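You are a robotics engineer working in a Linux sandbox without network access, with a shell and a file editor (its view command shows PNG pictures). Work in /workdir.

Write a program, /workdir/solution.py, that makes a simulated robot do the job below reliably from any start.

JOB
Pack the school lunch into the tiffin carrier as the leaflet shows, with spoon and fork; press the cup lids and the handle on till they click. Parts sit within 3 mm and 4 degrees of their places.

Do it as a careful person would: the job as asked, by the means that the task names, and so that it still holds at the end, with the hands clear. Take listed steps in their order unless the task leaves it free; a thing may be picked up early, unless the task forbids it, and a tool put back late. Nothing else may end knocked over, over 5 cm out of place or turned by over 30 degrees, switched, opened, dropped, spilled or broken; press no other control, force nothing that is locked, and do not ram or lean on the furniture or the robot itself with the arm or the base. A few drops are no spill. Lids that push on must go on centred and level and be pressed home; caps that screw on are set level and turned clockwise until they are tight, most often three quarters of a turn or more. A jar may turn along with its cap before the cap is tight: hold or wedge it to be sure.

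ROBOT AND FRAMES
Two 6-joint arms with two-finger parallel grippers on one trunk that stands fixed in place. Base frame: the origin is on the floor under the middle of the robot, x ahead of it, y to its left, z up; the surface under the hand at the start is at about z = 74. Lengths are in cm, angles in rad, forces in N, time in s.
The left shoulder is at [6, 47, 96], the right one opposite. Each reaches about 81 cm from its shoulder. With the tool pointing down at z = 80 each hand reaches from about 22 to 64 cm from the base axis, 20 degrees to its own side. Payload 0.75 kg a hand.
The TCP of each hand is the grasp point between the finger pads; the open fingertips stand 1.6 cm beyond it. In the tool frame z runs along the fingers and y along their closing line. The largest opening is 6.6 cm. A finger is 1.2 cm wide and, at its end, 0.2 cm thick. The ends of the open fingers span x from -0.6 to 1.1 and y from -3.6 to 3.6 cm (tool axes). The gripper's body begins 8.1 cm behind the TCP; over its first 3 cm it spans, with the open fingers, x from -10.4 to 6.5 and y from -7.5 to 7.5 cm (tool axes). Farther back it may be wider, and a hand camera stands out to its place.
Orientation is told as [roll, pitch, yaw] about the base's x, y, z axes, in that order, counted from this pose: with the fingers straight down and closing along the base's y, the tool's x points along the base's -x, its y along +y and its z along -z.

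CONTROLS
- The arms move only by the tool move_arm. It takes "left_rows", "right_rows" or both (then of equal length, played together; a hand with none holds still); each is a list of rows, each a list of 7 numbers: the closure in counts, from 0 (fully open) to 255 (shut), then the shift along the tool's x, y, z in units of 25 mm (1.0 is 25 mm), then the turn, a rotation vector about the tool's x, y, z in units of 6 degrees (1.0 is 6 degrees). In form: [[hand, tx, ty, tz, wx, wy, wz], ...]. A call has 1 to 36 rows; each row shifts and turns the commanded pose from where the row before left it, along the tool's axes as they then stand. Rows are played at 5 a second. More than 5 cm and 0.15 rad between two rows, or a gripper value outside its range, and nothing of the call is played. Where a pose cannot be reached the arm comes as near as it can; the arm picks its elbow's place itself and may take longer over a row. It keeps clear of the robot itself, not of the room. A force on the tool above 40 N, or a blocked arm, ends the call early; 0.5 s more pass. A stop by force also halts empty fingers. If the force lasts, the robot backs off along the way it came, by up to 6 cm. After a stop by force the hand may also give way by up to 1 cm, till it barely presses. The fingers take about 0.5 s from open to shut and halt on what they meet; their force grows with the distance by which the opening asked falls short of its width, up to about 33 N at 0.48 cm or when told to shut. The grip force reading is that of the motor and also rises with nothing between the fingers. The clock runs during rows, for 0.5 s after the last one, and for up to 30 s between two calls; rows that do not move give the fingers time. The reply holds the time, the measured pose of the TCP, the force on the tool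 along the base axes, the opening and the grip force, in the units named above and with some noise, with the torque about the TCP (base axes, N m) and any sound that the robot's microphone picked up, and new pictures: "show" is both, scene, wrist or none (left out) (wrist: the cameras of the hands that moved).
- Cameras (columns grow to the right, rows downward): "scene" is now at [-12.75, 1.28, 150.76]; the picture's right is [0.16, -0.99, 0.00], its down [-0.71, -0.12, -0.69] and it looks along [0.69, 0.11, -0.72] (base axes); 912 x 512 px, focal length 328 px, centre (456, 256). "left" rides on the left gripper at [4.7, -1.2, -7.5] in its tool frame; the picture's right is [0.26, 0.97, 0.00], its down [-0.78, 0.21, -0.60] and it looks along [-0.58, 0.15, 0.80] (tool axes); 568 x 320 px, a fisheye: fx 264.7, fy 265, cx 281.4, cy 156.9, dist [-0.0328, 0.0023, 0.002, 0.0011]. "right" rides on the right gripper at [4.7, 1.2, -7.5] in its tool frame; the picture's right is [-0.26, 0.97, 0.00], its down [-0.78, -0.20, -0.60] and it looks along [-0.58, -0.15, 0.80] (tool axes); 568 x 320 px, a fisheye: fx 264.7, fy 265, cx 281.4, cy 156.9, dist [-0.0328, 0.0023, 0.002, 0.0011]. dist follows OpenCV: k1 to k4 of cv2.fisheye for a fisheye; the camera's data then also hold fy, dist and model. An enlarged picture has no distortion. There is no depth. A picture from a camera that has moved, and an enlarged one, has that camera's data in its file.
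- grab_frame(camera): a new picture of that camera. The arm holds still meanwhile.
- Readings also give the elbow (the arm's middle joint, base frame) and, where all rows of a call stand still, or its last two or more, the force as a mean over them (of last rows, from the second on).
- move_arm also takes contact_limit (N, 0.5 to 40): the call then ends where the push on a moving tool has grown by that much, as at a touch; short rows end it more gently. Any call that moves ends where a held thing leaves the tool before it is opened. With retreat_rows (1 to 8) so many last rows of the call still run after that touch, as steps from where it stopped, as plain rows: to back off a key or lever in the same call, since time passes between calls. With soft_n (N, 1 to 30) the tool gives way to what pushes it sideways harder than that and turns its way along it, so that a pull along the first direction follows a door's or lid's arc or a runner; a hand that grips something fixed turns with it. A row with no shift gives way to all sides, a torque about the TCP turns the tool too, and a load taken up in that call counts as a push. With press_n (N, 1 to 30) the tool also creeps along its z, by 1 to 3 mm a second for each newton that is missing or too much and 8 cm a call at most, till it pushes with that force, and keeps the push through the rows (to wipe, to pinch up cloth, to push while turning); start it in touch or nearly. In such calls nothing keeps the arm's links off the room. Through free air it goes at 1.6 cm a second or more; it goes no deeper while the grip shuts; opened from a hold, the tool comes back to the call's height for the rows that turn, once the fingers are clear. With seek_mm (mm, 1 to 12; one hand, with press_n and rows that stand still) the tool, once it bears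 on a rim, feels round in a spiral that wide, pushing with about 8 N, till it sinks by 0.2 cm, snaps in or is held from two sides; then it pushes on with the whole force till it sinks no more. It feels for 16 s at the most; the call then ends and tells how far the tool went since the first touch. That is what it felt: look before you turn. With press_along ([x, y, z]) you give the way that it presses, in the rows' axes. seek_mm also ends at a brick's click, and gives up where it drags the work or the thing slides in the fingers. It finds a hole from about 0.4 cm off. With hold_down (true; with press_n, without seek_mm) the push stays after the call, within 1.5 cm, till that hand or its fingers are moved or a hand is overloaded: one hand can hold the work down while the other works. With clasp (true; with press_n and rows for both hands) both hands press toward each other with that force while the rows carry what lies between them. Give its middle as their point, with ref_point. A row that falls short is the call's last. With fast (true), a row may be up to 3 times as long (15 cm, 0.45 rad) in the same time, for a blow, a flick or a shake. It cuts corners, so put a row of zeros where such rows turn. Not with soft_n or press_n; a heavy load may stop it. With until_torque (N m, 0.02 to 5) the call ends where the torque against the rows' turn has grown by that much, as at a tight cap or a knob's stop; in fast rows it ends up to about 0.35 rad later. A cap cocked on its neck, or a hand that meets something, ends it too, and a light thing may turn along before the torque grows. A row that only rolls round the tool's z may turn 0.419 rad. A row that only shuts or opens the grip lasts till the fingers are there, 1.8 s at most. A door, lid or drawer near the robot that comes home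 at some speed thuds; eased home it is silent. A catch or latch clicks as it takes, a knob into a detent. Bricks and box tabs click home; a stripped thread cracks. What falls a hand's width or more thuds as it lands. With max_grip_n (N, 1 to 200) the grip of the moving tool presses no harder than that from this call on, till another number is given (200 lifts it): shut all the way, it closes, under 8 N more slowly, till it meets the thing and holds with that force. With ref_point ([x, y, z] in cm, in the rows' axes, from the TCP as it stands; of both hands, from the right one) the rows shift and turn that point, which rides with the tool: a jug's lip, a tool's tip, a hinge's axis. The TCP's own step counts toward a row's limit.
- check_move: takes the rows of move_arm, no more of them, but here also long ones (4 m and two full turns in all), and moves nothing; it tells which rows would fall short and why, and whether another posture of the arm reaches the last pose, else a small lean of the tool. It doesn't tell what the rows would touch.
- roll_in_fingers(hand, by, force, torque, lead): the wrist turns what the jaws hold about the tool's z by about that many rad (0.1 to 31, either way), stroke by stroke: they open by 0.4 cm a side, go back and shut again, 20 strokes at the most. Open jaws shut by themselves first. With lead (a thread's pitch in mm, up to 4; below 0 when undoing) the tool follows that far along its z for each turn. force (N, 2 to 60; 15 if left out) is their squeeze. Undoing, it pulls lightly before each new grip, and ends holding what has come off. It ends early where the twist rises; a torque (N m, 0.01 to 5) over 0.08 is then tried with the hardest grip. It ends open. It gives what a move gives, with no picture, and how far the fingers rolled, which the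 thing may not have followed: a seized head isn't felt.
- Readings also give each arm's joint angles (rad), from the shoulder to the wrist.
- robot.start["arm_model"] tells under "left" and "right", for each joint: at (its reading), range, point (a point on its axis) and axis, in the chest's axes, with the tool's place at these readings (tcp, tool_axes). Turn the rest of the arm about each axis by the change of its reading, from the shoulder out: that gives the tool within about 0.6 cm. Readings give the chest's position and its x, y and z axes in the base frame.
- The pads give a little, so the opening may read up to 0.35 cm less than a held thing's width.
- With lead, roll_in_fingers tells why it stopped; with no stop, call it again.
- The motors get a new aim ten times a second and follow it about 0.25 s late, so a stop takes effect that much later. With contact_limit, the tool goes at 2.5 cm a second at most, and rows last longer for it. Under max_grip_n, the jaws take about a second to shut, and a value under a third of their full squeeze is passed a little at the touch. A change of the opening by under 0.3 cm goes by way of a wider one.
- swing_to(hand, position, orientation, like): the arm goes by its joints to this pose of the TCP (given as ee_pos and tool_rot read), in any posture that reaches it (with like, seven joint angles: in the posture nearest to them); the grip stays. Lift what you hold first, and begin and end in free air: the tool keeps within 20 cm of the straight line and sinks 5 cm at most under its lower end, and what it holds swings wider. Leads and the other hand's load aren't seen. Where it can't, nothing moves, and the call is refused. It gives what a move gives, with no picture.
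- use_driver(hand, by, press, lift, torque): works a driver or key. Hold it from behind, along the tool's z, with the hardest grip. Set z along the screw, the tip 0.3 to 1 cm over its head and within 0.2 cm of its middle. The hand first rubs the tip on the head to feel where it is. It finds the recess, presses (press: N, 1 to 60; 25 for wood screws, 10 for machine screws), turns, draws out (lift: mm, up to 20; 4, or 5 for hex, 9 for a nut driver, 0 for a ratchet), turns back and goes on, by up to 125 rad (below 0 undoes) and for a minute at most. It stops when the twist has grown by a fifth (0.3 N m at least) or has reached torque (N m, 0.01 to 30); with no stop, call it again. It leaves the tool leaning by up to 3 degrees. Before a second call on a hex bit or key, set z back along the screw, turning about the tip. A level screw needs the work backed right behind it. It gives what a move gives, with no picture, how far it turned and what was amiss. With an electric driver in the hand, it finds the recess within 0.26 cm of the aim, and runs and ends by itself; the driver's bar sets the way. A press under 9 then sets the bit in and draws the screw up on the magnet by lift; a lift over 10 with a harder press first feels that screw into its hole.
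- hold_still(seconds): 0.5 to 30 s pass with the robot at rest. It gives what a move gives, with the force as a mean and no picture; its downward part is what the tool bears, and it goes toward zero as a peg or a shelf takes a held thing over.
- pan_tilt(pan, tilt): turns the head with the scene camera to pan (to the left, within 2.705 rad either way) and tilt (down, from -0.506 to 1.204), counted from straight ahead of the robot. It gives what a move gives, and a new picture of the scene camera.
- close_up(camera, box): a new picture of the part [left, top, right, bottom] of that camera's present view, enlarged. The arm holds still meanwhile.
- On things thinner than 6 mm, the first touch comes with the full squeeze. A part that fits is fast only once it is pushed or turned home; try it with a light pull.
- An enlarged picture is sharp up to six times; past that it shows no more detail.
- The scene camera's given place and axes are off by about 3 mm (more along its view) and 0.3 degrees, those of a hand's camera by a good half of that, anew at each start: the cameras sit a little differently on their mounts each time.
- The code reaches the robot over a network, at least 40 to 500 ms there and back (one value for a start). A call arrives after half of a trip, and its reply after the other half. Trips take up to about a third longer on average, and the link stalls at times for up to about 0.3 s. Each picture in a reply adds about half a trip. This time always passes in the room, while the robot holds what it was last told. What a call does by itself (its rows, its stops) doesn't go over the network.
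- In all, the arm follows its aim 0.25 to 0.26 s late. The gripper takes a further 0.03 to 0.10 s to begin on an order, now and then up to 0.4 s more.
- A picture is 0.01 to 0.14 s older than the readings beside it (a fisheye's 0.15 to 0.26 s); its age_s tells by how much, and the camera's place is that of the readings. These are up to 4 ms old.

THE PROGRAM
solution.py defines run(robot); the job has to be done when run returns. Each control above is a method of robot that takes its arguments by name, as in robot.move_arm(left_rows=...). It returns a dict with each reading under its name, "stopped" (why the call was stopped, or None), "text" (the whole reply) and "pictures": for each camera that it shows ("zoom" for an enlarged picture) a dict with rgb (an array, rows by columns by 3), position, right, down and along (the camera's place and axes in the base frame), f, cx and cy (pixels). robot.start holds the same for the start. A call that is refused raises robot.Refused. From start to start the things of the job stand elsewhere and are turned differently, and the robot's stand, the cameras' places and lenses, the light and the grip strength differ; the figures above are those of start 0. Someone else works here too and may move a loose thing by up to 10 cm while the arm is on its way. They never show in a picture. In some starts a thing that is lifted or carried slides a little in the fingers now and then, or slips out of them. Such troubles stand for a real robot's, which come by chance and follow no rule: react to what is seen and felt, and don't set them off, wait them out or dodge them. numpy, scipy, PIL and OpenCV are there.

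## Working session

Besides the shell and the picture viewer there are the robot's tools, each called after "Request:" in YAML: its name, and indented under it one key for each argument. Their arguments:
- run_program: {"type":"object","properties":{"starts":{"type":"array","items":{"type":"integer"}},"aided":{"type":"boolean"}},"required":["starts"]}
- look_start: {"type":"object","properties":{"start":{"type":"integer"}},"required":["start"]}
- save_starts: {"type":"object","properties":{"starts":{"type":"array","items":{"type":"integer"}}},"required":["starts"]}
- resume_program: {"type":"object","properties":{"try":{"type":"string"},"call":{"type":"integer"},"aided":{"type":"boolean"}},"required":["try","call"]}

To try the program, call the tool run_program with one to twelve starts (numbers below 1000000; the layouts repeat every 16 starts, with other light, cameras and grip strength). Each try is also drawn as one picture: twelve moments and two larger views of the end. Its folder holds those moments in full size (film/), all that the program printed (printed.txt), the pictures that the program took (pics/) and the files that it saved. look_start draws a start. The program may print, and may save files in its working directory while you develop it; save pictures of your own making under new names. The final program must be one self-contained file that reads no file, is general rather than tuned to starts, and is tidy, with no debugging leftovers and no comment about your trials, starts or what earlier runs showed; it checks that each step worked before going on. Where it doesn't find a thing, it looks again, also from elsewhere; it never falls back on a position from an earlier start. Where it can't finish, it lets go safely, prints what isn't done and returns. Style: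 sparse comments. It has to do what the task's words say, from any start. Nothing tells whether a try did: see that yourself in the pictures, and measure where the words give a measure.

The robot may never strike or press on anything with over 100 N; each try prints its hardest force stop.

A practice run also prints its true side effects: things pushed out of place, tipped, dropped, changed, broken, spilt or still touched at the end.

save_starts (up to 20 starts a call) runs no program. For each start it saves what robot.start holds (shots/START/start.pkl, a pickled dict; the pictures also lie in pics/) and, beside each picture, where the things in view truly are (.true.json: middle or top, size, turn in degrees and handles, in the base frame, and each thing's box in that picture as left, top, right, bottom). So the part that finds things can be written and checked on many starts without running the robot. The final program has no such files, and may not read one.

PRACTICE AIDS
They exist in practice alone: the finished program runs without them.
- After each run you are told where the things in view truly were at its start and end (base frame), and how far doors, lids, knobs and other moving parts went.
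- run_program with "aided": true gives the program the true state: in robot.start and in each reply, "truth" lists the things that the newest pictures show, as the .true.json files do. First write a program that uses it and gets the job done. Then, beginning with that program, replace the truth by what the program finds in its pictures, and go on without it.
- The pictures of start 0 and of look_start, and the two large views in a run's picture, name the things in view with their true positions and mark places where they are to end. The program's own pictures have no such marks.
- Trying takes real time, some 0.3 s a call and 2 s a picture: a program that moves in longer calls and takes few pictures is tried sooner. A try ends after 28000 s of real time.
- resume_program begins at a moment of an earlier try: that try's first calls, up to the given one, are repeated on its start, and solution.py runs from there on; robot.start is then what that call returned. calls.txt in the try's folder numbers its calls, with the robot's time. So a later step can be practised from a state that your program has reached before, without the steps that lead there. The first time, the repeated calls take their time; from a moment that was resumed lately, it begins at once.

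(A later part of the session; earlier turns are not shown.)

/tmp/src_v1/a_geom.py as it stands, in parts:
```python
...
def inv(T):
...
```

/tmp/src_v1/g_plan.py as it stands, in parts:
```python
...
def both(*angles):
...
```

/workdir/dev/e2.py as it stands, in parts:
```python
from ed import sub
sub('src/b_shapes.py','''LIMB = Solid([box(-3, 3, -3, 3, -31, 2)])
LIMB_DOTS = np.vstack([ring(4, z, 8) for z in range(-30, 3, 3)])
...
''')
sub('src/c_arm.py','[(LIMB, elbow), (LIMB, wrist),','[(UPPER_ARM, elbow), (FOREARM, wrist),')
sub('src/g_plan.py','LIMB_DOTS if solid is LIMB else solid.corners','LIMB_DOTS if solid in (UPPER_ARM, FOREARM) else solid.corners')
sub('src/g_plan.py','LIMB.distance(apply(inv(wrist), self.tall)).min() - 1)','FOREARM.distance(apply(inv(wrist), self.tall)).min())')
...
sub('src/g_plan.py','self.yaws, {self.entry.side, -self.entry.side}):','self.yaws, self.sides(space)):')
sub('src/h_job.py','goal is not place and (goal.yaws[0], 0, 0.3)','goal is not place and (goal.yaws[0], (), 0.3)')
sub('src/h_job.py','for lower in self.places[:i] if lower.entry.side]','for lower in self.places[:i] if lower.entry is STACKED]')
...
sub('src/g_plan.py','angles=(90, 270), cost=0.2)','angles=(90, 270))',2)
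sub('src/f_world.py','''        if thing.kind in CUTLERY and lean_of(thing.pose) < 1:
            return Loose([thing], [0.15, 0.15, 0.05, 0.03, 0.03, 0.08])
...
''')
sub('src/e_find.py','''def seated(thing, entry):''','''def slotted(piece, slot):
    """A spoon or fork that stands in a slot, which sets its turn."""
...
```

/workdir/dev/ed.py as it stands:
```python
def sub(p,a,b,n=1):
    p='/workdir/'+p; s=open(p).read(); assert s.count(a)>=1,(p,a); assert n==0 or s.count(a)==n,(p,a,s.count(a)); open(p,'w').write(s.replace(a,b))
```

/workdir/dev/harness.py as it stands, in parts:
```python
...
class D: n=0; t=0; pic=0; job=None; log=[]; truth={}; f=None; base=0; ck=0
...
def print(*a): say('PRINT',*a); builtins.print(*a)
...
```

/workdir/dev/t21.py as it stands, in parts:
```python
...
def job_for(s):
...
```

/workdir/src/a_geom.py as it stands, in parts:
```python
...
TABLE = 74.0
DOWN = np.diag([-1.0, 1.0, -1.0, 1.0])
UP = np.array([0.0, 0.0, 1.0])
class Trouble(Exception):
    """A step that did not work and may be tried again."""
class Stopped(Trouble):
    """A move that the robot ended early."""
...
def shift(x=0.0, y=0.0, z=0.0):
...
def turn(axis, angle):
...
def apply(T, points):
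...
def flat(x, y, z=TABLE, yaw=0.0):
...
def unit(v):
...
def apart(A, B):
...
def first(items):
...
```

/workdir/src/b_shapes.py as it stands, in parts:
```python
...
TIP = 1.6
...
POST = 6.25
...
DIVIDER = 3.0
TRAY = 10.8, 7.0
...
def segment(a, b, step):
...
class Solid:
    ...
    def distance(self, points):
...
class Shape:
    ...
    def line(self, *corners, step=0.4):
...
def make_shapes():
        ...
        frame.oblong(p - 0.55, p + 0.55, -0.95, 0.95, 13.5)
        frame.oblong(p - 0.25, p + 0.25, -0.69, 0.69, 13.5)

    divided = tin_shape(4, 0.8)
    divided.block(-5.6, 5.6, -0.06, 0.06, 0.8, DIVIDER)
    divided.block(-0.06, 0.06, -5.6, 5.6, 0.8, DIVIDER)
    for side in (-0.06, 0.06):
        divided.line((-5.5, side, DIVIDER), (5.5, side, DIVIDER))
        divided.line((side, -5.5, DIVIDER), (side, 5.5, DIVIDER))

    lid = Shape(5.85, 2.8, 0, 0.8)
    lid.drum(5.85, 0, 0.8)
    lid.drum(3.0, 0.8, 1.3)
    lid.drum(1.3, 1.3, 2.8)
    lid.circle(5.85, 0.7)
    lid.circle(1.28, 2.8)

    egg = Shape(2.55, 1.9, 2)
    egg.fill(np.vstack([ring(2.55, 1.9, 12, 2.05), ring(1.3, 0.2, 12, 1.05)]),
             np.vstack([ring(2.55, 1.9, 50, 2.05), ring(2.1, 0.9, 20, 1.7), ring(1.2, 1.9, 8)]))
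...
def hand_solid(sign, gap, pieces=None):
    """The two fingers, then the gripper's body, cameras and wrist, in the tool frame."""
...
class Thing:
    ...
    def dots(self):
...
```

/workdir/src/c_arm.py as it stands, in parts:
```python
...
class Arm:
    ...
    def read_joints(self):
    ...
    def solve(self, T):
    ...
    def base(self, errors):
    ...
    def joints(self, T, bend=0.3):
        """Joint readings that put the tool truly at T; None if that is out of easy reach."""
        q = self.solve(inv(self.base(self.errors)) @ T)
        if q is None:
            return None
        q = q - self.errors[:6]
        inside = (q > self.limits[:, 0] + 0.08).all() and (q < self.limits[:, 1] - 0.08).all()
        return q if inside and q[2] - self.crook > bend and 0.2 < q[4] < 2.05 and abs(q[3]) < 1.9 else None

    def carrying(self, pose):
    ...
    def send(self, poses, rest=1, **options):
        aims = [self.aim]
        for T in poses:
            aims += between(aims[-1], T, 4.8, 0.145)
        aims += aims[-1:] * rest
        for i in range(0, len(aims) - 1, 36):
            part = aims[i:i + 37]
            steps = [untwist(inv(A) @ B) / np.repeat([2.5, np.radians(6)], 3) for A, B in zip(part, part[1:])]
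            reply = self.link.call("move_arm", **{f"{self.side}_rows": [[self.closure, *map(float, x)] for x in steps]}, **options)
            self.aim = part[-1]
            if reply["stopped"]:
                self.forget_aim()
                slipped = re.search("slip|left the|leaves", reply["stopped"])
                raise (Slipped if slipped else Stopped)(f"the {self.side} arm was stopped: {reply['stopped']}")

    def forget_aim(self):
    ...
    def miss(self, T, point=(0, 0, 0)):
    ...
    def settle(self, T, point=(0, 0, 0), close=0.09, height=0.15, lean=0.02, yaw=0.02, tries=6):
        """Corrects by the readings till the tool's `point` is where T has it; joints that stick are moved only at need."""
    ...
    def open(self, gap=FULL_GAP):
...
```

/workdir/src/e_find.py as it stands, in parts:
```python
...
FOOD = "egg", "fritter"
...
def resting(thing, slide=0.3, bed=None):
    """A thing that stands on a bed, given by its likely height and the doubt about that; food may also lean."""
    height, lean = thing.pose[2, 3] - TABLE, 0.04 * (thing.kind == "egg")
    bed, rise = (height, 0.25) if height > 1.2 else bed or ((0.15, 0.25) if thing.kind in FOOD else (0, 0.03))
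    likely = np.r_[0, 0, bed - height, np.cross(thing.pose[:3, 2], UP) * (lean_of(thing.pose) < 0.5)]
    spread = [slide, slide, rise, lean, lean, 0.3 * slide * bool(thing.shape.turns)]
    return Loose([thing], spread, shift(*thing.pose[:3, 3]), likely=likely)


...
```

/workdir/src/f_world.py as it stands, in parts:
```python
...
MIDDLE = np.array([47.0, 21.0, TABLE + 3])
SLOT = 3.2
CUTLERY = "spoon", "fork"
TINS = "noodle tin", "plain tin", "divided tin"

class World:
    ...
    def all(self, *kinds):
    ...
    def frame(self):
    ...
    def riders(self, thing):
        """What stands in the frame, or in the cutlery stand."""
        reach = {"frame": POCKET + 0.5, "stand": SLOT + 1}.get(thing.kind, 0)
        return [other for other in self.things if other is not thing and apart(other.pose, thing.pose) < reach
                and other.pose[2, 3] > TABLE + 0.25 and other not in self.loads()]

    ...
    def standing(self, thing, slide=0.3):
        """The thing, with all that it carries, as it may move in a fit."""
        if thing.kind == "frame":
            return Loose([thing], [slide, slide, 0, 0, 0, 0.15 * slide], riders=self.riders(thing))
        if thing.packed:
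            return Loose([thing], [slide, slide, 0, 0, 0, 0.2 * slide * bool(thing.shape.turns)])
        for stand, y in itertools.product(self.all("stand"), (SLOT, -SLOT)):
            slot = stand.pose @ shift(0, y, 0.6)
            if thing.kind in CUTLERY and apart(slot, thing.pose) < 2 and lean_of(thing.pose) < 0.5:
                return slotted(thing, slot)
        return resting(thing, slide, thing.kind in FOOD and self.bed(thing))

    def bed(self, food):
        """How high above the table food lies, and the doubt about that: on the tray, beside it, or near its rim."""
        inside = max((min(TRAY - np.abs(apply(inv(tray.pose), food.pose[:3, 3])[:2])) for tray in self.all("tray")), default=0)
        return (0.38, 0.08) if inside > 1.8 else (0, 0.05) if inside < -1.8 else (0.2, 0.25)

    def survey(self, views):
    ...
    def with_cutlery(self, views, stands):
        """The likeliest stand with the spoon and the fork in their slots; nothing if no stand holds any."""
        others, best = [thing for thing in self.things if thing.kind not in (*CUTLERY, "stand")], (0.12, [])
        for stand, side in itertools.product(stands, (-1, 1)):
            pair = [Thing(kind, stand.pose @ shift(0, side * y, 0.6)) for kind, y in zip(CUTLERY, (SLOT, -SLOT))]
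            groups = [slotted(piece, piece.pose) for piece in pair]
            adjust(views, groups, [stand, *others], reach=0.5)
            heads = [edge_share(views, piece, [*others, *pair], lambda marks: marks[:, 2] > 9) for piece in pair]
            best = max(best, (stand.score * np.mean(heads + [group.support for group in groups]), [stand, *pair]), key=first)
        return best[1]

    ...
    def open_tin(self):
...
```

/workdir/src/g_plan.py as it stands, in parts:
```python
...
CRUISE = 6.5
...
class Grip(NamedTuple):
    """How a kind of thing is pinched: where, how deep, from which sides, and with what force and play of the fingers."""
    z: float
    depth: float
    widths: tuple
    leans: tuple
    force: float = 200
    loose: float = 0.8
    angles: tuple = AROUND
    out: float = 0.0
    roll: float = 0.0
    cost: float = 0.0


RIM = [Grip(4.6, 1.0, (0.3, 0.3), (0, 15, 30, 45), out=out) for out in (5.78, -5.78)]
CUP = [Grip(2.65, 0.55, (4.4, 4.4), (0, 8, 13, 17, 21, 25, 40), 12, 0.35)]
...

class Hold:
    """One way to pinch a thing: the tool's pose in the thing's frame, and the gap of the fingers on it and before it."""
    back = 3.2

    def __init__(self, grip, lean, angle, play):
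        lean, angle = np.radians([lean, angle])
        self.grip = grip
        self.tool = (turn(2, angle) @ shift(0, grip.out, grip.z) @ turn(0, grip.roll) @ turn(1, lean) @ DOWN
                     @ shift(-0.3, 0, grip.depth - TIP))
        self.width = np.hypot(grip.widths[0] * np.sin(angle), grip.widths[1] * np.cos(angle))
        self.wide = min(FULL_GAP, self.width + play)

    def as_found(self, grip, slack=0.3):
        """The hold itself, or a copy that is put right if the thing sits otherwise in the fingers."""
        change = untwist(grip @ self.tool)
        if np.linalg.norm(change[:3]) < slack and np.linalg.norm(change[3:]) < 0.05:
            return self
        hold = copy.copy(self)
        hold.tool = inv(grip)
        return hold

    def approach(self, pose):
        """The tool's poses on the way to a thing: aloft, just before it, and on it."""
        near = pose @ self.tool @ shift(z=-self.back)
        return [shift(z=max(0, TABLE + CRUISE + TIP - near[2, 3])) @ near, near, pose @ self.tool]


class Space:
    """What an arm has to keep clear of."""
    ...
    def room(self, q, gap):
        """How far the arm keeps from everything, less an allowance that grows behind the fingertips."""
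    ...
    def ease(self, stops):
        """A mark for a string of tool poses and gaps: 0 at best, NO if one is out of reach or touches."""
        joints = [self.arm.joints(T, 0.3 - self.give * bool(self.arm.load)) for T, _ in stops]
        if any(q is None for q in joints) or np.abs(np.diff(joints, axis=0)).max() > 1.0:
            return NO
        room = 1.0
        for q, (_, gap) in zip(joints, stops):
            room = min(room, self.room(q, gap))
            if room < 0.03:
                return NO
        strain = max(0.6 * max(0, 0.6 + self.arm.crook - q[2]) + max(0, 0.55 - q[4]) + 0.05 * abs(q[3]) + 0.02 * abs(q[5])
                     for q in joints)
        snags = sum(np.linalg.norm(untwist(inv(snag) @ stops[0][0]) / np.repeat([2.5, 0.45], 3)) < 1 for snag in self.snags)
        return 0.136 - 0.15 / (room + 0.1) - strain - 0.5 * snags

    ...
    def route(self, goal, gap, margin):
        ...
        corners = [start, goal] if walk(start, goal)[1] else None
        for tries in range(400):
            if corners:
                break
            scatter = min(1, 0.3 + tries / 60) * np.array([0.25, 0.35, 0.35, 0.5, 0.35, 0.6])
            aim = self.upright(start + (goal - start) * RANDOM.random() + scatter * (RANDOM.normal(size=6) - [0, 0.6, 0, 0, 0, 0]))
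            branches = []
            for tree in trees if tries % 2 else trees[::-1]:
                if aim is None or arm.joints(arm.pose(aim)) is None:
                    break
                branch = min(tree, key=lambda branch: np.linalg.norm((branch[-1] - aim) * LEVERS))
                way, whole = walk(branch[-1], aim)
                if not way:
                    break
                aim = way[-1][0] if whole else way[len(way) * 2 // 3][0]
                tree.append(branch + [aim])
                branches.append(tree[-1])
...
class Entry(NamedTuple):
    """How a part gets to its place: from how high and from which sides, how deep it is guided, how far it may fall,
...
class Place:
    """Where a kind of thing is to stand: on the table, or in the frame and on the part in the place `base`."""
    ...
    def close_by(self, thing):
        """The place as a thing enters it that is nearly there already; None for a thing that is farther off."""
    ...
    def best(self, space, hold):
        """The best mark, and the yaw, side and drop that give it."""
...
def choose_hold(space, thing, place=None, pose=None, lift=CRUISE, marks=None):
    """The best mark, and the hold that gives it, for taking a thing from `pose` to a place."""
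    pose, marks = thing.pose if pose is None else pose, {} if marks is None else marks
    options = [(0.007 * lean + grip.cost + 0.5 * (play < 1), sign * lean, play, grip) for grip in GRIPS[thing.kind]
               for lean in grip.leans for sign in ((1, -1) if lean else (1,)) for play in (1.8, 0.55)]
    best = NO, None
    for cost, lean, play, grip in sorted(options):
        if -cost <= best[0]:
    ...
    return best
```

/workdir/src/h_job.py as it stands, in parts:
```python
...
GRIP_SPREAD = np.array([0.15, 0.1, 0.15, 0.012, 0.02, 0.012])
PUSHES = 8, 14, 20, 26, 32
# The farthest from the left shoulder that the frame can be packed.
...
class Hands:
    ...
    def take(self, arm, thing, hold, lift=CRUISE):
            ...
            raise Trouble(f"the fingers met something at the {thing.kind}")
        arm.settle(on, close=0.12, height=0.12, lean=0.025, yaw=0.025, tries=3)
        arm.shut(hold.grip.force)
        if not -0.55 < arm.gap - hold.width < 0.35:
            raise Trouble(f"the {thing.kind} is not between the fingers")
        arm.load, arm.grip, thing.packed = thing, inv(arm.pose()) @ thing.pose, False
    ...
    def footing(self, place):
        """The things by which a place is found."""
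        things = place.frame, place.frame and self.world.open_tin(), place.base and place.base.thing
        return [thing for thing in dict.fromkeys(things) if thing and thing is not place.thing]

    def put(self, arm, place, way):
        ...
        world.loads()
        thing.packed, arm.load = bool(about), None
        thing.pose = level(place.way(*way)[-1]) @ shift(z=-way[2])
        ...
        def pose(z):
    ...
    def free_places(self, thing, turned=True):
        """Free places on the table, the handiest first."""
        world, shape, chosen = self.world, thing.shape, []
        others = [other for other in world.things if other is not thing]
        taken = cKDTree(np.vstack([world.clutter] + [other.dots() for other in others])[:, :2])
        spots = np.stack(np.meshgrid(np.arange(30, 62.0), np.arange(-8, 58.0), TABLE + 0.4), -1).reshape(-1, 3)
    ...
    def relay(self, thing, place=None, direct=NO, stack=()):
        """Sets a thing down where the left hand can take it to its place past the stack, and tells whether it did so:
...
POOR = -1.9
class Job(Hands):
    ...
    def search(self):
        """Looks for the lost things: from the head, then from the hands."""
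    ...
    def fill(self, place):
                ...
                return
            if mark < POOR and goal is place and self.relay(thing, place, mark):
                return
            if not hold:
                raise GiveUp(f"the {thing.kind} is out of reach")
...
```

```bash
cd /workdir/dev; cat > /tmp/e1.py <<'E'
from ed import sub
# arm
sub('src/c_arm.py','''        q = self.solve(inv(self.base(self.errors)) @ T)
        if q is None:
            return None
        q = q - self.errors[:6]
        inside = (q > self.limits[:, 0] + 0.08).all() and (q < self.limits[:, 1] - 0.08).all()
        return q if inside and q[2] - self.crook > bend and 0.2 < q[4] < 2.05 and abs(q[3]) < 1.9 else None
''','''        q = self.solve(inv(self.base(self.errors)) @ T)
        return q - self.errors[:6] if q is not None and self.easy(q - self.errors[:6], bend) else None

    def easy(self, q, bend=0.3):
        inside = (q > self.limits[:, 0] + 0.08).all() and (q < self.limits[:, 1] - 0.08).all()
        return inside and q[2] - self.crook > bend and 0.2 < q[4] < 2.05 and abs(q[3]) < 1.9
''')
sub('src/c_arm.py','''            if reply["stopped"]:
                self.forget_aim()
                slipped = re.search("slip|left the|leaves", reply["stopped"])
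                raise (Slipped if slipped else Stopped)(f"the {self.side} arm was stopped: {reply['stopped']}")
''','''            why = reply["stopped"] or "out of reach" in reply["text"] and "out of reach"
            if why:
                self.forget_aim()
                raise (Slipped if re.search("slip|left the|leaves", why) else Trouble)(f"the {self.side} arm was stopped: {why}")
''')
sub('src/c_arm.py','''> 1.4:
                raise''','''> 1.4:
                self.goal, self.aim_known = self.read_joints(), False
                raise''')
sub('src/g_plan.py','if aim is None or arm.joints(arm.pose(aim)) is None:','if aim is None or not arm.easy(aim):')
# shapes
sub('src/b_shapes.py','''        divided.line((side, -5.5, DIVIDER), (side, 5.5, DIVIDER))
''','''        divided.line((side, -5.5, DIVIDER), (side, 5.5, DIVIDER))
    crest = segment((-5.6, 0, DIVIDER), (5.6, 0, DIVIDER), 0.12)
    divided.dots = np.vstack([divided.dots, crest, crest[:, [1, 0, 2]]])
''')
# grips
import re
s=open('/workdir/src/g_plan.py').read()
a=s.index('RIM = [Grip'); b=s.index('class Hold')
s=s[:a]+'''def both(*leans):
    return *leans, *(-lean for lean in leans if lean)


RIM = [Grip(4.6, 1.0, (0.3, 0.3), both(0, 15, 30, 45), out=out) for out in (5.78, -5.78)]
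CUP = [Grip(2.65, 0.55, (4.4, 4.4), both(0, 8, 13, 17, 21, 25, 40), 12, 0.35)]
STEEP = both(0, 15, 30, 33, 36, 40, 45, 50, 55, 65, 75)
GRIPS = {"noodle tin": RIM, "plain tin": RIM, "divided tin": RIM, "stew cup": CUP, "sauce cup": CUP,
         "egg": [Grip(1.75, 0.45, (5.1, 4.1), both(0, 6, 10, 14, 18, 25, 35, 41, 45, 50), 7, 0.4, (0, 90, 180, 270)),
                 Grip(1.6, 0.45, (5.1, 4.1), both(0, 15, 25, 30, 35, 40, 45, 55), 7, 0.4, cost=0.9)],
         "cup lid": [Grip(0.95, 0.4, (5.0, 5.0), both(0, 8, 14, 20, 30, 40), 12, 0.4)],
         "closed cup": [Grip(3.4, 0.4, (5.0, 5.0), both(0, 8, 14, 20, 30), 12, 0.4)],
         "fritter": [Grip(z, depth, (width, width), leans, 7, 0.35, cost=cost + extra)
                     for z, depth, width, cost in ((1.6, 0.25, 3.35, 0), (2.0, 0.2, 3.15, 1.5), (2.2, 0.2, 3.15, 2.1))
                     for leans, extra in (((15, 18, 22), 0), ((0, 8, 30, -8, -15, -22, *both(40, 50) * (not cost)), 0.6))],
         "frame": [Grip(16.5, 1.0, (0.3, 1.8), both(0, 15, 30, 45, 60), angles=(90, 270), out=out) for out in (POST, -POST)],
         "lid": [Grip(2.2, 0.45, (2.6, 2.6), both(0, 15, 30, 40, 50))],
         "handle": [Grip(4.0, 0.8, (1.6, 1.6), both(0, 15, 30, 40), angles=(0, 180), roll=roll, cost=2 * abs(roll))
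                    for roll in both(0, 0.2, 0.4, 0.6)],
         "spoon": [Grip(10.9, 0.7, (0.5, 2.8), STEEP, angles=(0, 180), cost=0.5),
                   Grip(11.6, 0.8, (0.5, 2.8), STEEP, loose=0.6, angles=(90, 270))],
         "fork": [Grip(10.9, 0.7, (0.25, 2.2), STEEP, angles=(0, 180), cost=0.5),
                  Grip(11.9, 0.7, (0.25, 2.2), STEEP, angles=(0, 180), cost=0.7),
                  Grip(11.9, 0.7, (0.25, 2.2), STEEP, loose=0.6, angles=(90, 270))]}


'''+s[b:]
open('/workdir/src/g_plan.py','w').write(s)
sub('src/g_plan.py','''    options = [(0.007 * lean + grip.cost + 0.5 * (play < 1), sign * lean, play, grip) for grip in GRIPS[thing.kind]
               for lean in grip.leans for sign in ((1, -1) if lean else (1,)) for play in (1.8, 0.55)]
''','''    options = [(0.007 * abs(lean) + grip.cost + 0.5 * (play < 1), lean, play, grip) for grip in GRIPS[thing.kind]
               for lean in grip.leans for play in (0.55, 1.8)[:1 if place and place.near else 2]]
''')
sub('src/g_plan.py','''        if any(q is None for q in joints) or np.abs(np.diff(joints, axis=0)).max() > 1.0:''','''        if any(q is None for q in joints) or np.abs(np.diff(joints, axis=0)).max() > 1.0:''')
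# bed
sub('src/e_find.py','''    bed, rise = (height, 0.25) if height > 1.2 else bed or ((0.15, 0.25) if thing.kind in FOOD else (0, 0.03))
''','''    bed, rise = bed or ((height, 0.25) if height > 1.2 else (0.15, 0.25) if thing.kind in FOOD else (0, 0.03))
''')
sub('src/f_world.py','''        """How high above the table food lies, and the doubt about that: on the tray, beside it, or near its rim."""
        inside = max((min(TRAY - np.abs(apply(inv(tray.pose), food.pose[:3, 3])[:2])) for tray in self.all("tray")), default=0)
        return (0.38, 0.08) if inside > 1.8 else (0, 0.05) if inside < -1.8 else (0.2, 0.25)
''','''        """How high above the table food lies, and the doubt about that; None where it isn't known what it lies on."""
        height, tin = food.pose[2, 3] - TABLE, self.open_tin()
        if height > 1.2:
            floor = tin.pose[2, 3] + tin.shape.floor - TABLE if tin else np.inf
            return (floor, 0.06) if abs(height - floor) < 0.5 else None
        for tray in self.all("tray"):
            inside = min(TRAY - np.abs(apply(inv(tray.pose), food.pose[:3, 3])[:2]))
            return (0.38, 0.08) if inside > 1.8 else (0, 0.05) if inside < -1.8 else ON_RIM
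''')
sub('src/f_world.py','''SLOT = 3.2
''','''SLOT = 3.2
ON_RIM = 0.2, 0.25
''')
sub('src/f_world.py','''        for stand, y in itertools.product(self.all("stand"), (SLOT, -SLOT)):
            slot = stand.pose @ shift(0, y, 0.6)
''','''        for stand, offset in itertools.product(self.all("stand"), SLOTS):
            slot = stand.pose @ offset
''')
sub('src/f_world.py','''        for stand, side in itertools.product(stands, (-1, 1)):
            pair = [Thing(kind, stand.pose @ shift(0, side * y, 0.6)) for kind, y in zip(CUTLERY, (SLOT, -SLOT))]
''','''        for stand, slots in itertools.product(stands, (SLOTS, SLOTS[::-1])):
            pair = [Thing(kind, stand.pose @ offset) for kind, offset in zip(CUTLERY, slots)]
''')
sub('src/f_world.py','SLOT = 3.2\n','SLOTS = shift(0, 3.2, 0.6), shift(0, -3.2, 0.6)\n')
sub('src/f_world.py','"stand": SLOT + 1}','"stand": 4.2}')
# job
sub('src/h_job.py','''        """Free places on the table, the handiest first."""
        world, shape, chosen = self.world, thing.shape, []
        others = [other for other in world.things if other is not thing]
''','''        """Free places on the table, the handiest first; for a spoon or fork, the free slots of the stand."""
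        world, shape, chosen = self.world, thing.shape, []
        others = [other for other in world.things if other is not thing]
        if thing.kind in CUTLERY:
            slots = [Place(thing.kind, offset, stand, entry=STOOD) for stand in world.all("stand") for offset in SLOTS]
            return [slot for slot in slots if all(apart(slot.pose, piece.pose) > 2 for piece in others if piece.kind in CUTLERY)]
''')
sub('src/h_job.py','''PUSHES = 8,''','''STOOD = Entry(4.6, (), 3.0, (0, 0.6, 1.2))
PUSHES = 8,''')
sub('src/h_job.py','thing.packed, arm.load = bool(about), None','thing.packed, arm.load = place.frame is world.frame(), None')
sub('src/h_job.py','''        things = place.frame, place.frame and self.world.open_tin(), place.base and place.base.thing
''','''        things = place.frame, place.frame is self.world.frame() and self.world.open_tin(), place.base and place.base.thing
''')
sub('src/h_job.py','''            if mark < POOR and goal is place and self.relay(thing, place, mark):
                return
''','''            if thing.kind == "fritter" and world.bed(thing) == ON_RIM and self.relay(thing, place):
                return
            if goal is place and (not hold or mark < POOR and thing.kind not in CUTLERY) and self.relay(thing, place, mark):
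                return
''')
sub('src/h_job.py','''        arm.settle(on, close=0.12, height=0.12, lean=0.025, yaw=0.025, tries=3)
        arm.shut''','''        arm.settle(on, close=0.12, height=0.12, lean=0.025, yaw=0.025, tries=3)
        if arm.miss(on)[2] < -0.28:
            raise Trouble(f"the fingers met something at the {thing.kind}")
        arm.shut''')
E
PYTHONPATH=. python3 /tmp/e1.py; cd ..; grep -n "Stopped" src/*.py dev/harness.py; python3 - <<'E'
import glob,re
n=0
for f in sorted(glob.glob('/workdir/runs/0[12][0-9]_*/log.txt')):
    L=open(f).read().splitlines(); t=''
    for i,l in enumerate(L):
        if 'TAKE' in l: t=l
        if ' shut ' in l and 'settle' in L[i-1] and 'lower' not in L[i-1]:
            z=float(re.search(r'\[(\S+) (\S+) (\S+) ',L[i-1])[3]); n+=1
            if z<-0.2: print(f[14:26],t[12:40],L[i-1][12:],l[12:],L[i+1][12:70])
print(n)
E
```

```text
src/a_geom.py:25:class Stopped(Trouble):
018_start3/l TAKE left fritter [55.19 19.   settle False 3 [-0.19 0.01 -0.59 | 0.7 0.1 0.0]   shut 2.96 6.8   move z21.1 [0.03 0.03 0.41 | 0.2 -0.4 0.0] F [1.4, 0.0, 
018_start3/l TAKE left fritter [49.98 24.   settle False 3 [-0.21 -0.08 -0.55 | 0.6 0.3 0.0]   shut 4.96 6.1 PRINT Trying again: the fritter is not between the fingers
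019_start8/l TAKE left fritter [40.25 59.   settle False 3 [-1.05 2.32 -0.36 | 0.5 0.0 3.1]   shut 0.03 25.4 PRINT Trying again: the fritter is not between the fingers
019_start8/l TAKE left fritter [40.03 60.   settle False 3 [-1.74 2.97 -0.54 | 0.3 2.2 4.3]   shut 0.0 0.0 PRINT Trying again: the fritter is not between the fingers
021_start0/l TAKE left spoon [30.54 -9.62   settle False 3 [-0.13 0.17 -0.25 | -0.5 -0.2 0.0]   shut 2.65 33.3   move z18.9 [-0.16 0.26 -0.08 | 0.2 0.2 -0.1] F [1.0, -1.
022_start1/l TAKE left fritter [55.01 20.   settle False 3 [-0.11 -0.00 -0.27 | 0.8 -0.1 0.1]   shut 2.51 4.6 PRINT Trying again: the fritter is not between the fingers
022_start2/l TAKE left fritter [63.27 21.   settle False 3 [-0.23 0.02 -0.42 | 0.2 -0.4 0.2]   shut 2.87 7.8   move z9.9 [-0.01 -0.14 0.27 | -0.2 -0.2 0.5] F [9.5, -3.
022_start2/l TAKE left fritter [55.27 21.   settle False 3 [-0.06 -0.04 -0.35 | 0.6 -0.1 0.0]   shut 2.98 6.3   move z15.8 [-0.22 0.04 0.16 | 0.0 -0.3 0.1] F [1.5, 0.2,
022_start2/l TAKE left fritter [51.01 21.   settle False 3 [-0.19 -0.14 -0.45 | 0.4 0.8 -0.7]   shut 2.7 7.0   move z15.4 [-0.11 -0.03 0.49 | 0.0 -0.0 -0.2] F [-11.7, 
022_start3/l TAKE left fritter [55.47 20.   settle False 3 [-0.08 -0.01 -0.33 | 0.3 0.1 -0.1]   shut 2.81 8.7   move z15.7 [0.02 -0.05 0.30 | -0.3 -0.2 -0.1] F [1.6, 0.
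022_start4/l TAKE left cup lid [31.24 13.   settle False 3 [-0.15 0.23 -0.32 | 0.8 0.4 -0.3]   shut 5.04 9.7   move z8.7 [0.00 -0.12 0.03 | 0.2 0.0 0.1] F [1.5, 1.0, -
023_start10/ TAKE left fritter [54.94 26.   settle False 3 [0.04 0.03 -0.32 | -0.7 0.1 -0.0]   shut 3.81 8.0 PRINT Trying again: the fritter is not between the fingers
023_start10/ TAKE left fritter [55.41 26.   settle False 3 [-0.02 0.18 -0.42 | -0.1 0.1 0.1]   shut 2.6 6.4   move z15.2 [-0.12 0.10 -0.03 | -0.0 0.2 0.1] F [9.0, -5.
023_start10/ TAKE left fritter [56.07 26.   settle False 3 [-0.01 0.12 -0.44 | -0.6 0.4 0.4]   shut 2.55 6.1 PRINT Trying again: the fritter is not between the fingers
023_start10/ TAKE left fritter [55.84 26.   settle False 3 [-0.01 -0.04 -0.29 | -0.5 0.3 -0.0]   shut 3.42 5.9   move z15.0 [0.03 0.01 -0.10 | 0.2 0.3 0.2] F [3.4, -3.2,
403
```

```bash
cd /workdir/dev; export OMP_NUM_THREADS=1 OPENBLAS_NUM_THREADS=1; cat > /tmp/e1.py <<'E'
from ed import sub
sub('src/a_geom.py','''class Stopped(Trouble):
    """A move that the robot ended early."""


''','')
sub('src/h_job.py','if arm.miss(on)[2] < -0.28:','if lift < CRUISE and arm.miss(on)[2] < -0.28:')
E
PYTHONPATH=. python3 /tmp/e1.py; cat > t69.py <<'E'
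from t21 import *
for s in map(int,sys.argv[1:]):
    J=job_for(s); W=J.world; L=J.left
    for P in J.places:
        k=P.kind; c=[t for t in W.all(k) if not t.packed]
        if k=='lid': break
        t=c[0]
        if k=='fritter':
            S=Space(W,L,[t]); t0=time.time(); m,h=choose_hold(S,t,P); print(s,'place %.1f'%m,h and 'l%.0f z%.1f d%.1f'%(np.degrees(np.arctan2(h.tool[:2,2]@unit(h.tool[:2,0]),-h.tool[2,2])),h.grip.z,P.best(S,h)[1][2]),'%.0fs'%(time.time()-t0),end=' | ')
            out=unit(P.offset[:3,3]*[1,1,0]); tan=np.cross(UP,out)
            for name,d in (('out',out),('in',-out),('tan',tan),('x',np.array([1.,0,0])*np.sign(out[0]))):
                t.pose=P.pose@shift(*d*0.38); S=Space(W,L,[t]); G=P.close_by(t); m,h=choose_hold(S,t,G,None,G.entry.rise)
                if h:
                    on=t.pose@h.tool; y=(inv(P.pose)@on)[:3,1]
                    print(name,'%.1f l%.0f z%.1f a%.0f r%.2f'%(m,np.degrees(np.arctan2(h.tool[:2,2]@unit(h.tool[:2,0]),-h.tool[2,2])),h.grip.z,np.degrees(np.arccos(abs(y@out))),S.room(L.joints(on),h.wide)),end=' | ')
                else: print(name,'NONE',end=' | ')
            print(flush=True)
        t.pose=P.pose; t.packed=True; P.thing=t
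E
(python3 t69.py 10 > /tmp/o1.txt &  python3 t69.py 6 > /tmp/o2.txt; wait); cat /tmp/o1.txt /tmp/o2.txt
```

```text
Traceback (most recent call last):
  File "/workdir/dev/t69.py", line 7, in <module>
    t=c[0]
      ~^^^
IndexError: list index out of range
Traceback (most recent call last):
  File "/workdir/dev/t69.py", line 7, in <module>
    t=c[0]
      ~^^^
IndexError: list index out of range
```

```bash
cd /workdir/dev; export OMP_NUM_THREADS=1 OPENBLAS_NUM_THREADS=1; sed -i 's/^        t=c\[0\]/        if not c: c=[Thing(k,flat(36,12))]; W.things+=c\n        t=c[0]/' t69.py; (python3 t69.py 10 > /tmp/o1.txt &  python3 t69.py 6 > /tmp/o2.txt; wait); cat /tmp/o1.txt /tmp/o2.txt
```

```text
10 place -1.0 l15 z1.6 d1.0 10s | out -4.3 l18 z2.2 a85 r0.09 | in NONE | tan NONE | x NONE | 
10 place -1.0 l15 z1.6 d1.0 10s | out -4.3 l18 z2.2 a85 r0.09 | in NONE | tan NONE | x NONE | 
10 place -1.1 l15 z1.6 d1.0 11s | out -4.3 l18 z2.2 a85 r0.09 | in NONE | tan NONE | x NONE | 
10 place -1.0 l15 z1.6 d1.0 11s | out -4.4 l18 z2.2 a85 r0.09 | in NONE | tan NONE | x NONE | 
6 place -1.0 l15 z1.6 d1.0 10s | out -4.3 l18 z2.2 a85 r0.09 | in NONE | tan NONE | x NONE | 
6 place -1.0 l15 z1.6 d1.0 9s | out -4.3 l18 z2.2 a85 r0.09 | in NONE | tan NONE | x NONE | 
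6 place -1.1 l18 z1.6 d1.0 6s | out -4.3 l18 z2.2 a85 r0.09 | in NONE | tan NONE | x NONE | 
6 place -1.0 l15 z1.6 d1.0 11s | out -4.5 l18 z2.2 a85 r0.09 | in NONE | tan NONE | x NONE | 
```

```bash
cd /workdir/dev; export OMP_NUM_THREADS=1 OPENBLAS_NUM_THREADS=1; cat > t70.py <<'E'
from lib import *
tin=Thing('divided tin',flat(0,0,-0.8)); D=tin.dots(); D=D[D[:,2]>1]
post=Thing('frame',flat(0,0,-11.2)).dots(); D=np.vstack([D,post[post[:,2]>2]])
out=np.array([1,1,0])/2**.5; tan=np.array([-1,1,0])/2**.5
xs,zs=np.meshgrid(np.arange(-3,3,.03),np.arange(0,3,.03)); xs=xs.ravel(); zs=zs.ravel(); ok=(xs>-.35-zs*.405)&(xs<.9+zs*.31); PAD=np.c_[xs[ok],0*xs[ok],TIP-zs[ok]]
res=[]
for lean in (15,20,25,30,35):
  for a in (0,.3,.6,.9,1.2,1.5):
    for d in (-.6,-.45,-.3,-.15,0,.15,.3):
        H=shift(z=1.45)@turn(1,np.radians(lean))@DOWN@shift(-.3+a,0,d-TIP); P=apply(H,PAD)-[0,0,1.45]
        e=np.hypot(P[:,0]/1.72,P[:,2]/1.44); i=e.argmin(); w=3.44*np.sqrt(1-e[i]**2)
        ang=np.degrees(np.arctan2(np.hypot(P[i,0]/1.72**2,P[i,2]/1.44**2),w/2/1.72**2))
        if ang>33: continue
        S=hand_solid(-1,round(w+.45,1)); r=[]
        for off in (0*out,.38*out,-.38*out,.38*tan,np.array([.38,0,0]),np.array([-.35,0,0])):
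            r.append(max(S.distance(apply(inv(shift(*(np.array([2.18,2.18,0])+off))@turn(2,np.radians(225+y))@H),D)).min() for y in (-20,-10,0,10,20)))
        res.append((lean,a,d,ang,w,r))
for lo,hi in ((0,8),(8,14),(14,19),(19,24),(24,29),(29,33)):
    c=sorted([x for x in res if lo<=x[3]<hi],key=lambda x:-np.mean(x[5]))[:3]
    for x in c: print('lean %d a %.1f d %.2f ang %.0f w %.2f'%x[:5],np.array(x[5]))
    print()
E
python3 t70.py
```

```text
lean 25 a 0.9 d 0.15 ang 7 w 3.42 [-0.01 -0.05 -0.19 -0.   -0.08 -0.12]
lean 25 a 0.6 d -0.15 ang 7 w 3.42 [-0.12  0.07 -0.18 -0.08 -0.06 -0.16]
lean 20 a 0.6 d -0.15 ang 7 w 3.42 [-0.04 -0.03 -0.16 -0.05 -0.13 -0.17]

lean 25 a 0.9 d -0.15 ang 13 w 3.37 [ 0.1   0.09 -0.03  0.12  0.03 -0.  ]
lean 30 a 0.9 d -0.15 ang 14 w 3.37 [ 0.07  0.19 -0.1   0.07  0.07 -0.04]
lean 20 a 0.9 d -0.15 ang 13 w 3.37 [ 0.05 -0.15 -0.02  0.02  0.05  0.05]

lean 25 a 0.9 d -0.30 ang 19 w 3.31 [0.15 0.16 0.04 0.17 0.07 0.06]
lean 30 a 1.2 d 0.15 ang 19 w 3.28 [0.13 0.2  0.01 0.07 0.13 0.04]
lean 20 a 0.9 d -0.30 ang 19 w 3.31 [ 0.11 -0.11  0.04  0.09  0.11  0.11]

lean 30 a 1.2 d 0.00 ang 21 w 3.24 [0.19 0.25 0.06 0.14 0.19 0.09]
lean 25 a 1.2 d -0.15 ang 23 w 3.21 [ 0.15 -0.04  0.18  0.14  0.11  0.18]
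lean 30 a 0.9 d -0.30 ang 19 w 3.30 [0.13 0.26 0.   0.12 0.13 0.01]

lean 30 a 1.2 d -0.30 ang 29 w 3.12 [0.33 0.34 0.16 0.31 0.29 0.21]
lean 30 a 1.2 d -0.15 ang 24 w 3.20 [0.27 0.3  0.1  0.25 0.24 0.15]
lean 25 a 1.2 d -0.30 ang 28 w 3.12 [0.21 0.07 0.23 0.2  0.15 0.27]

lean 30 a 0.9 d -0.60 ang 31 w 3.06 [0.25 0.42 0.17 0.29 0.3  0.17]
lean 25 a 0.9 d -0.60 ang 32 w 3.06 [0.33 0.27 0.21 0.32 0.26 0.2 ]
lean 20 a 0.9 d -0.60 ang 31 w 3.06 [0.3  0.15 0.25 0.26 0.25 0.27]
```

```bash
cd /workdir/dev; export OMP_NUM_THREADS=1 OPENBLAS_NUM_THREADS=1; cat > /tmp/e1.py <<'E'
from ed import sub
s=open('/workdir/src/g_plan.py').read()
a=s.index('         "fritter": ['); b=s.index('         "frame": [')
s=s[:a]+'''         "fritter": [Grip(1.6, 0.25, (3.35, 3.35), (15, 18, 22), 7, 0.35),
                     Grip(1.6, 0.25, (3.35, 3.35), (-15, -22, *both(0, 8, 30, 40, 50)), 7, 0.35, cost=0.6),
                     *(Grip(1.45, depth, (width, width), (20, 25, 30), 7, 0.35, ahead=ahead, cost=cost)
                       for ahead, depth, width, cost in ((0.9, -0.15, 3.3, 1.2), (1.05, -0.2, 3.2, 1.5), (1.2, -0.25, 3.1, 1.9)))],
'''+s[b:]
open('/workdir/src/g_plan.py','w').write(s)
sub('src/g_plan.py','''    roll: float = 0.0
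    cost: float = 0.0
''','''    roll: float = 0.0
    cost: float = 0.0
    ahead: float = 0.0
''')
sub('src/g_plan.py','@ shift(-0.3, 0, grip.depth - TIP))','@ shift(grip.ahead - 0.3, 0, grip.depth - TIP))')
E
PYTHONPATH=. python3 /tmp/e1.py; sed -i "s/'%.1f l%.0f z%.1f a%.0f r%.2f'/'%.1f l%.0f ah%.2f a%.0f r%.2f'/; s/h.grip.z,np.degrees(np.arccos/h.grip.ahead,np.degrees(np.arccos/" t69.py; (python3 t69.py 10 > /tmp/o1.txt &  python3 t69.py 6 > /tmp/o2.txt; wait); cat /tmp/o1.txt /tmp/o2.txt; grep CHECKPOINT ../runs/023_start12/log.txt | cut -c1-50 | tr '\n' ';';  grep CHECKPOINT ../runs/023_start9/log.txt | cut -c1-50 | tr '\n' ';'; ls ../runs | tail -8; cat ../build.py
```

```text
10 place -1.0 l15 z1.6 d1.0 7s | out -3.1 l25 ah0.90 a85 r0.16 | in -3.4 l25 ah1.20 a85 r0.15 | tan -3.2 l25 ah1.05 a85 r0.15 | x -3.3 l30 ah1.20 a85 r0.25 | 
10 place -1.0 l15 z1.6 d1.0 7s | out -3.2 l30 ah1.05 a85 r0.21 | in -3.4 l25 ah1.20 a85 r0.15 | tan -3.4 l25 ah1.20 a85 r0.15 | x -3.3 l30 ah1.20 a85 r0.25 | 
10 place -1.1 l15 z1.6 d1.0 10s | out -3.1 l25 ah0.90 a85 r0.16 | in -3.4 l25 ah1.20 a85 r0.15 | tan -3.4 l25 ah1.20 a85 r0.15 | x -3.3 l30 ah1.20 a85 r0.25 | 
10 place -1.0 l15 z1.6 d1.0 11s | out NONE | in NONE | tan NONE | x NONE | 
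6 place -1.0 l15 z1.6 d1.0 7s | out -3.1 l25 ah0.90 a85 r0.16 | in -3.4 l25 ah1.20 a85 r0.15 | tan -3.2 l25 ah1.05 a85 r0.15 | x -3.3 l30 ah1.20 a85 r0.25 | 
6 place -1.0 l15 z1.6 d1.0 7s | out -3.2 l30 ah1.05 a85 r0.21 | in -3.4 l25 ah1.20 a85 r0.15 | tan -3.4 l25 ah1.20 a85 r0.15 | x -3.3 l30 ah1.20 a85 r0.25 | 
6 place -1.1 l18 z1.6 d1.0 5s | out -3.1 l25 ah0.90 a85 r0.16 | in -3.4 l25 ah1.20 a85 r0.15 | tan -3.4 l25 ah1.20 a85 r0.15 | x -3.3 l30 ah1.20 a85 r0.25 | 
6 place -1.0 l15 z1.6 d1.0 10s | out NONE | in NONE | tan NONE | x NONE | 
  27   88.3 CHECKPOINT 27 done 0 cpu 42 22:21 MB 4;  31  119.4 CHECKPOINT 31 done 0 cpu 50 22:22 MB 4;  66  185.5 CHECKPOINT 66 done 1 cpu 60 22:24 MB 4;  95  252.6 CHECKPOINT 95 done 2 cpu 81 22:26 MB 4; 130  332.8 CHECKPOINT 130 done 3 cpu 89 22:28 MB ; 165  396.8 CHECKPOINT 165 done 4 cpu 99 22:30 MB ; 193  446.6 CHECKPOINT 193 done 5 cpu 109 22:31 MB; 220  501.7 CHECKPOINT 220 done 6 cpu 121 22:33 MB; 249  572.3 CHECKPOINT 249 done 7 cpu 143 22:35 MB; 275  624.7 CHECKPOINT 275 done 8 cpu 154 22:37 MB; 303  675.6 CHECKPOINT 303 done 9 cpu 162 22:39 MB; 338  761.6 CHECKPOINT 338 done 10 cpu 196 22:41 M; 364  824.6 CHECKPOINT 364 done 11 cpu 219 22:43 M; 388  889.3 CHECKPOINT 388 done 12 cpu 246 22:45 M; 413  938.7 CHECKPOINT 413 done 13 cpu 257 22:46 M; 437  993.1 CHECKPOINT 437 done 13 cpu 265 22:48 M; 474 1048.0 CHECKPOINT 474 done 14 cpu 271 22:49 M; 507 1100.7 CHECKPOINT 507 done 15 cpu 276 22:51 M; 543 1160.8 CHECKPOINT 543 done 16 cpu 280 22:53 M; 575 1209.7 CHECKPOINT 575 done 17 cpu 284 22:54 M;  27   83.2 CHECKPOINT 27 done 0 cpu 43 22:21 MB 5;  53  143.5 CHECKPOINT 53 done 1 cpu 51 22:23 MB 5;  78  196.6 CHECKPOINT 78 done 2 cpu 67 22:24 MB 5;  99  248.9 CHECKPOINT 99 done 2 cpu 84 22:26 MB 5; 126  293.9 CHECKPOINT 126 done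 3 cpu 90 22:27 MB ; 157  350.4 CHECKPOINT 157 done 4 cpu 98 22:29 MB ; 182  430.4 CHECKPOINT 182 done 4 cpu 134 22:31 MB; 209  474.2 CHECKPOINT 209 done 5 cpu 146 22:32 MB; 214  494.3 CHECKPOINT 214 done 5 cpu 156 22:33 MB; 246  552.8 CHECKPOINT 246 done 6 cpu 170 22:35 MB; 273  610.1 CHECKPOINT 273 done 7 cpu 189 22:37 MB; 301  662.2 CHECKPOINT 301 done 8 cpu 204 22:39 MB; 334  710.1 CHECKPOINT 334 done 9 cpu 208 22:40 MB; 366  788.5 CHECKPOINT 366 done 9 cpu 243 22:42 MB; 393  830.1 CHECKPOINT 393 done 10 cpu 250 22:44 M; 422  903.4 CHECKPOINT 422 done 11 cpu 286 22:47 M; 454  966.9 CHECKPOINT 454 done 12 cpu 309 22:48 M; 478 1015.9 CHECKPOINT 478 done 13 cpu 327 22:50 M; 509 1074.7 CHECKPOINT 509 done 13 cpu 337 22:51 M; 621 1209.3 CHECKPOINT 621 done 13 cpu 350 22:57 M; 637 1229.8 CHECKPOINT 637 done 14 cpu 352 22:58 M; 672 1279.7 CHECKPOINT 672 done 15 cpu 357 23:00 M; 710 1331.8 CHECKPOINT 710 done 16 cpu 361 23:02 M; 745 1380.0 CHECKPOINT 745 done 17 cpu 364 23:03 M;022_start4
022_start7
023_start10
023_start12
023_start5
023_start6
023_start8
023_start9
import glob,sys,json
src=''.join(open(f).read() for f in sorted(glob.glob('/workdir/src/*.py')))
if sys.argv[1:2]!=['final']:
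    src+=open('/workdir/dev/harness.py').read()
    json.dump(eval('dict(%s)'%','.join(sys.argv[1:])),open('/workdir/dev/cfg.json','w'))
open('/workdir/solution.py','w').write(src); compile(src,'s','exec')
```

```bash
cd /workdir/dev; export OMP_NUM_THREADS=1 OPENBLAS_NUM_THREADS=1; cat > t71.py <<'E'
from t21 import *
for s in range(16):
    J=job_for(s); L=J.left; o=[]
    for P in J.places:
        if P.kind!='fritter': continue
        out=unit(P.offset[:3,3]*[1,1,0]); a=np.arctan2(-out[1],-out[0]); 
        def ok(lean,bend):
            H=P.pose@turn(2,a)@shift(z=1.45)@turn(1,np.radians(lean))@DOWN@shift(.6,0,-.2-TIP)
            return all(L.joints(T,bend) is not None for T in (H,H@shift(z=-3.2)))
        o.append('%d/%d'%tuple(max([l for l in range(0,41) if ok(l,b)],default=-1) for b in (.3,.17)))
    print(s,o)
E
python3 t71.py; sed -i 's/for lean in (15,20,25,30,35)/for lean in (12,15,18)/; s/for a in (0,.3,.6,.9,1.2,1.5)/for a in (0,.15,.3,.45,.6,.75,.9)/' t70.py; python3 t70.py
```

```text
0 ['40/40', '40/40', '40/40', '21/22']
1 ['40/40', '40/40', '40/40', '21/22']
2 ['40/40', '40/40', '40/40', '21/22']
3 ['40/40', '40/40', '40/40', '21/22']
4 ['40/40', '40/40', '40/40', '21/22']
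5 ['40/40', '15/17', '40/40', '21/24']
6 ['40/40', '40/40', '40/40', '20/21']
7 ['40/40', '40/40', '40/40', '18/19']
8 ['40/40', '25/25', '40/40', '40/40']
9 ['40/40', '40/40', '30/34', '15/17']
10 ['40/40', '40/40', '40/40', '20/21']
11 ['40/40', '40/40', '16/19', '11/12']
12 ['40/40', '40/40', '40/40', '21/22']
13 ['40/40', '22/22', '40/40', '40/40']
14 ['40/40', '40/40', '40/40', '21/22']
15 ['40/40', '40/40', '40/40', '21/22']
lean 18 a 0.6 d -0.15 ang 7 w 3.42 [-0.07 -0.06 -0.16 -0.01 -0.1  -0.15]
lean 15 a 0.6 d -0.15 ang 7 w 3.42 [-0.07 -0.16 -0.12 -0.11 -0.07 -0.11]
lean 18 a 0.8 d 0.00 ang 4 w 3.43 [-0.11 -0.17 -0.13 -0.12 -0.09 -0.1 ]

lean 18 a 0.6 d -0.30 ang 14 w 3.37 [-0.01  0.05 -0.05  0.04 -0.04 -0.06]
lean 18 a 0.9 d -0.15 ang 13 w 3.37 [ 0.05 -0.2  -0.01  0.02 -0.01  0.05]
lean 15 a 0.6 d -0.30 ang 14 w 3.37 [-0.01 -0.12 -0.05 -0.03  0.   -0.05]

lean 18 a 0.9 d -0.30 ang 18 w 3.31 [ 0.11 -0.14  0.01  0.09  0.04  0.11]
lean 18 a 0.8 d -0.30 ang 15 w 3.35 [ 0.05 -0.08  0.03  0.01  0.03  0.04]
lean 15 a 0.8 d -0.30 ang 15 w 3.35 [ 0.05 -0.18 -0.05 -0.04 -0.12  0.06]

lean 18 a 0.8 d -0.45 ang 22 w 3.26 [ 0.14 -0.03  0.09  0.12  0.14  0.1 ]
lean 18 a 0.6 d -0.45 ang 21 w 3.27 [0.08 0.11 0.01 0.1  0.03 0.05]
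lean 15 a 0.6 d -0.45 ang 21 w 3.27 [ 0.09 -0.07  0.05  0.07  0.07  0.06]

lean 18 a 0.6 d -0.60 ang 28 w 3.14 [0.13 0.16 0.08 0.21 0.09 0.14]
lean 15 a 0.6 d -0.60 ang 28 w 3.14 [0.18 0.03 0.11 0.18 0.11 0.17]
lean 18 a 0.9 d -0.45 ang 25 w 3.21 [ 0.2  -0.03  0.07  0.18  0.09  0.21]

lean 18 a 0.9 d -0.60 ang 31 w 3.06 [0.25 0.07 0.17 0.23 0.18 0.3 ]
lean 18 a 0.8 d -0.60 ang 29 w 3.12 [0.2  0.08 0.17 0.23 0.21 0.16]
lean 15 a 0.8 d -0.60 ang 29 w 3.11 [ 0.21 -0.05  0.1   0.06 -0.03  0.2 ]
```

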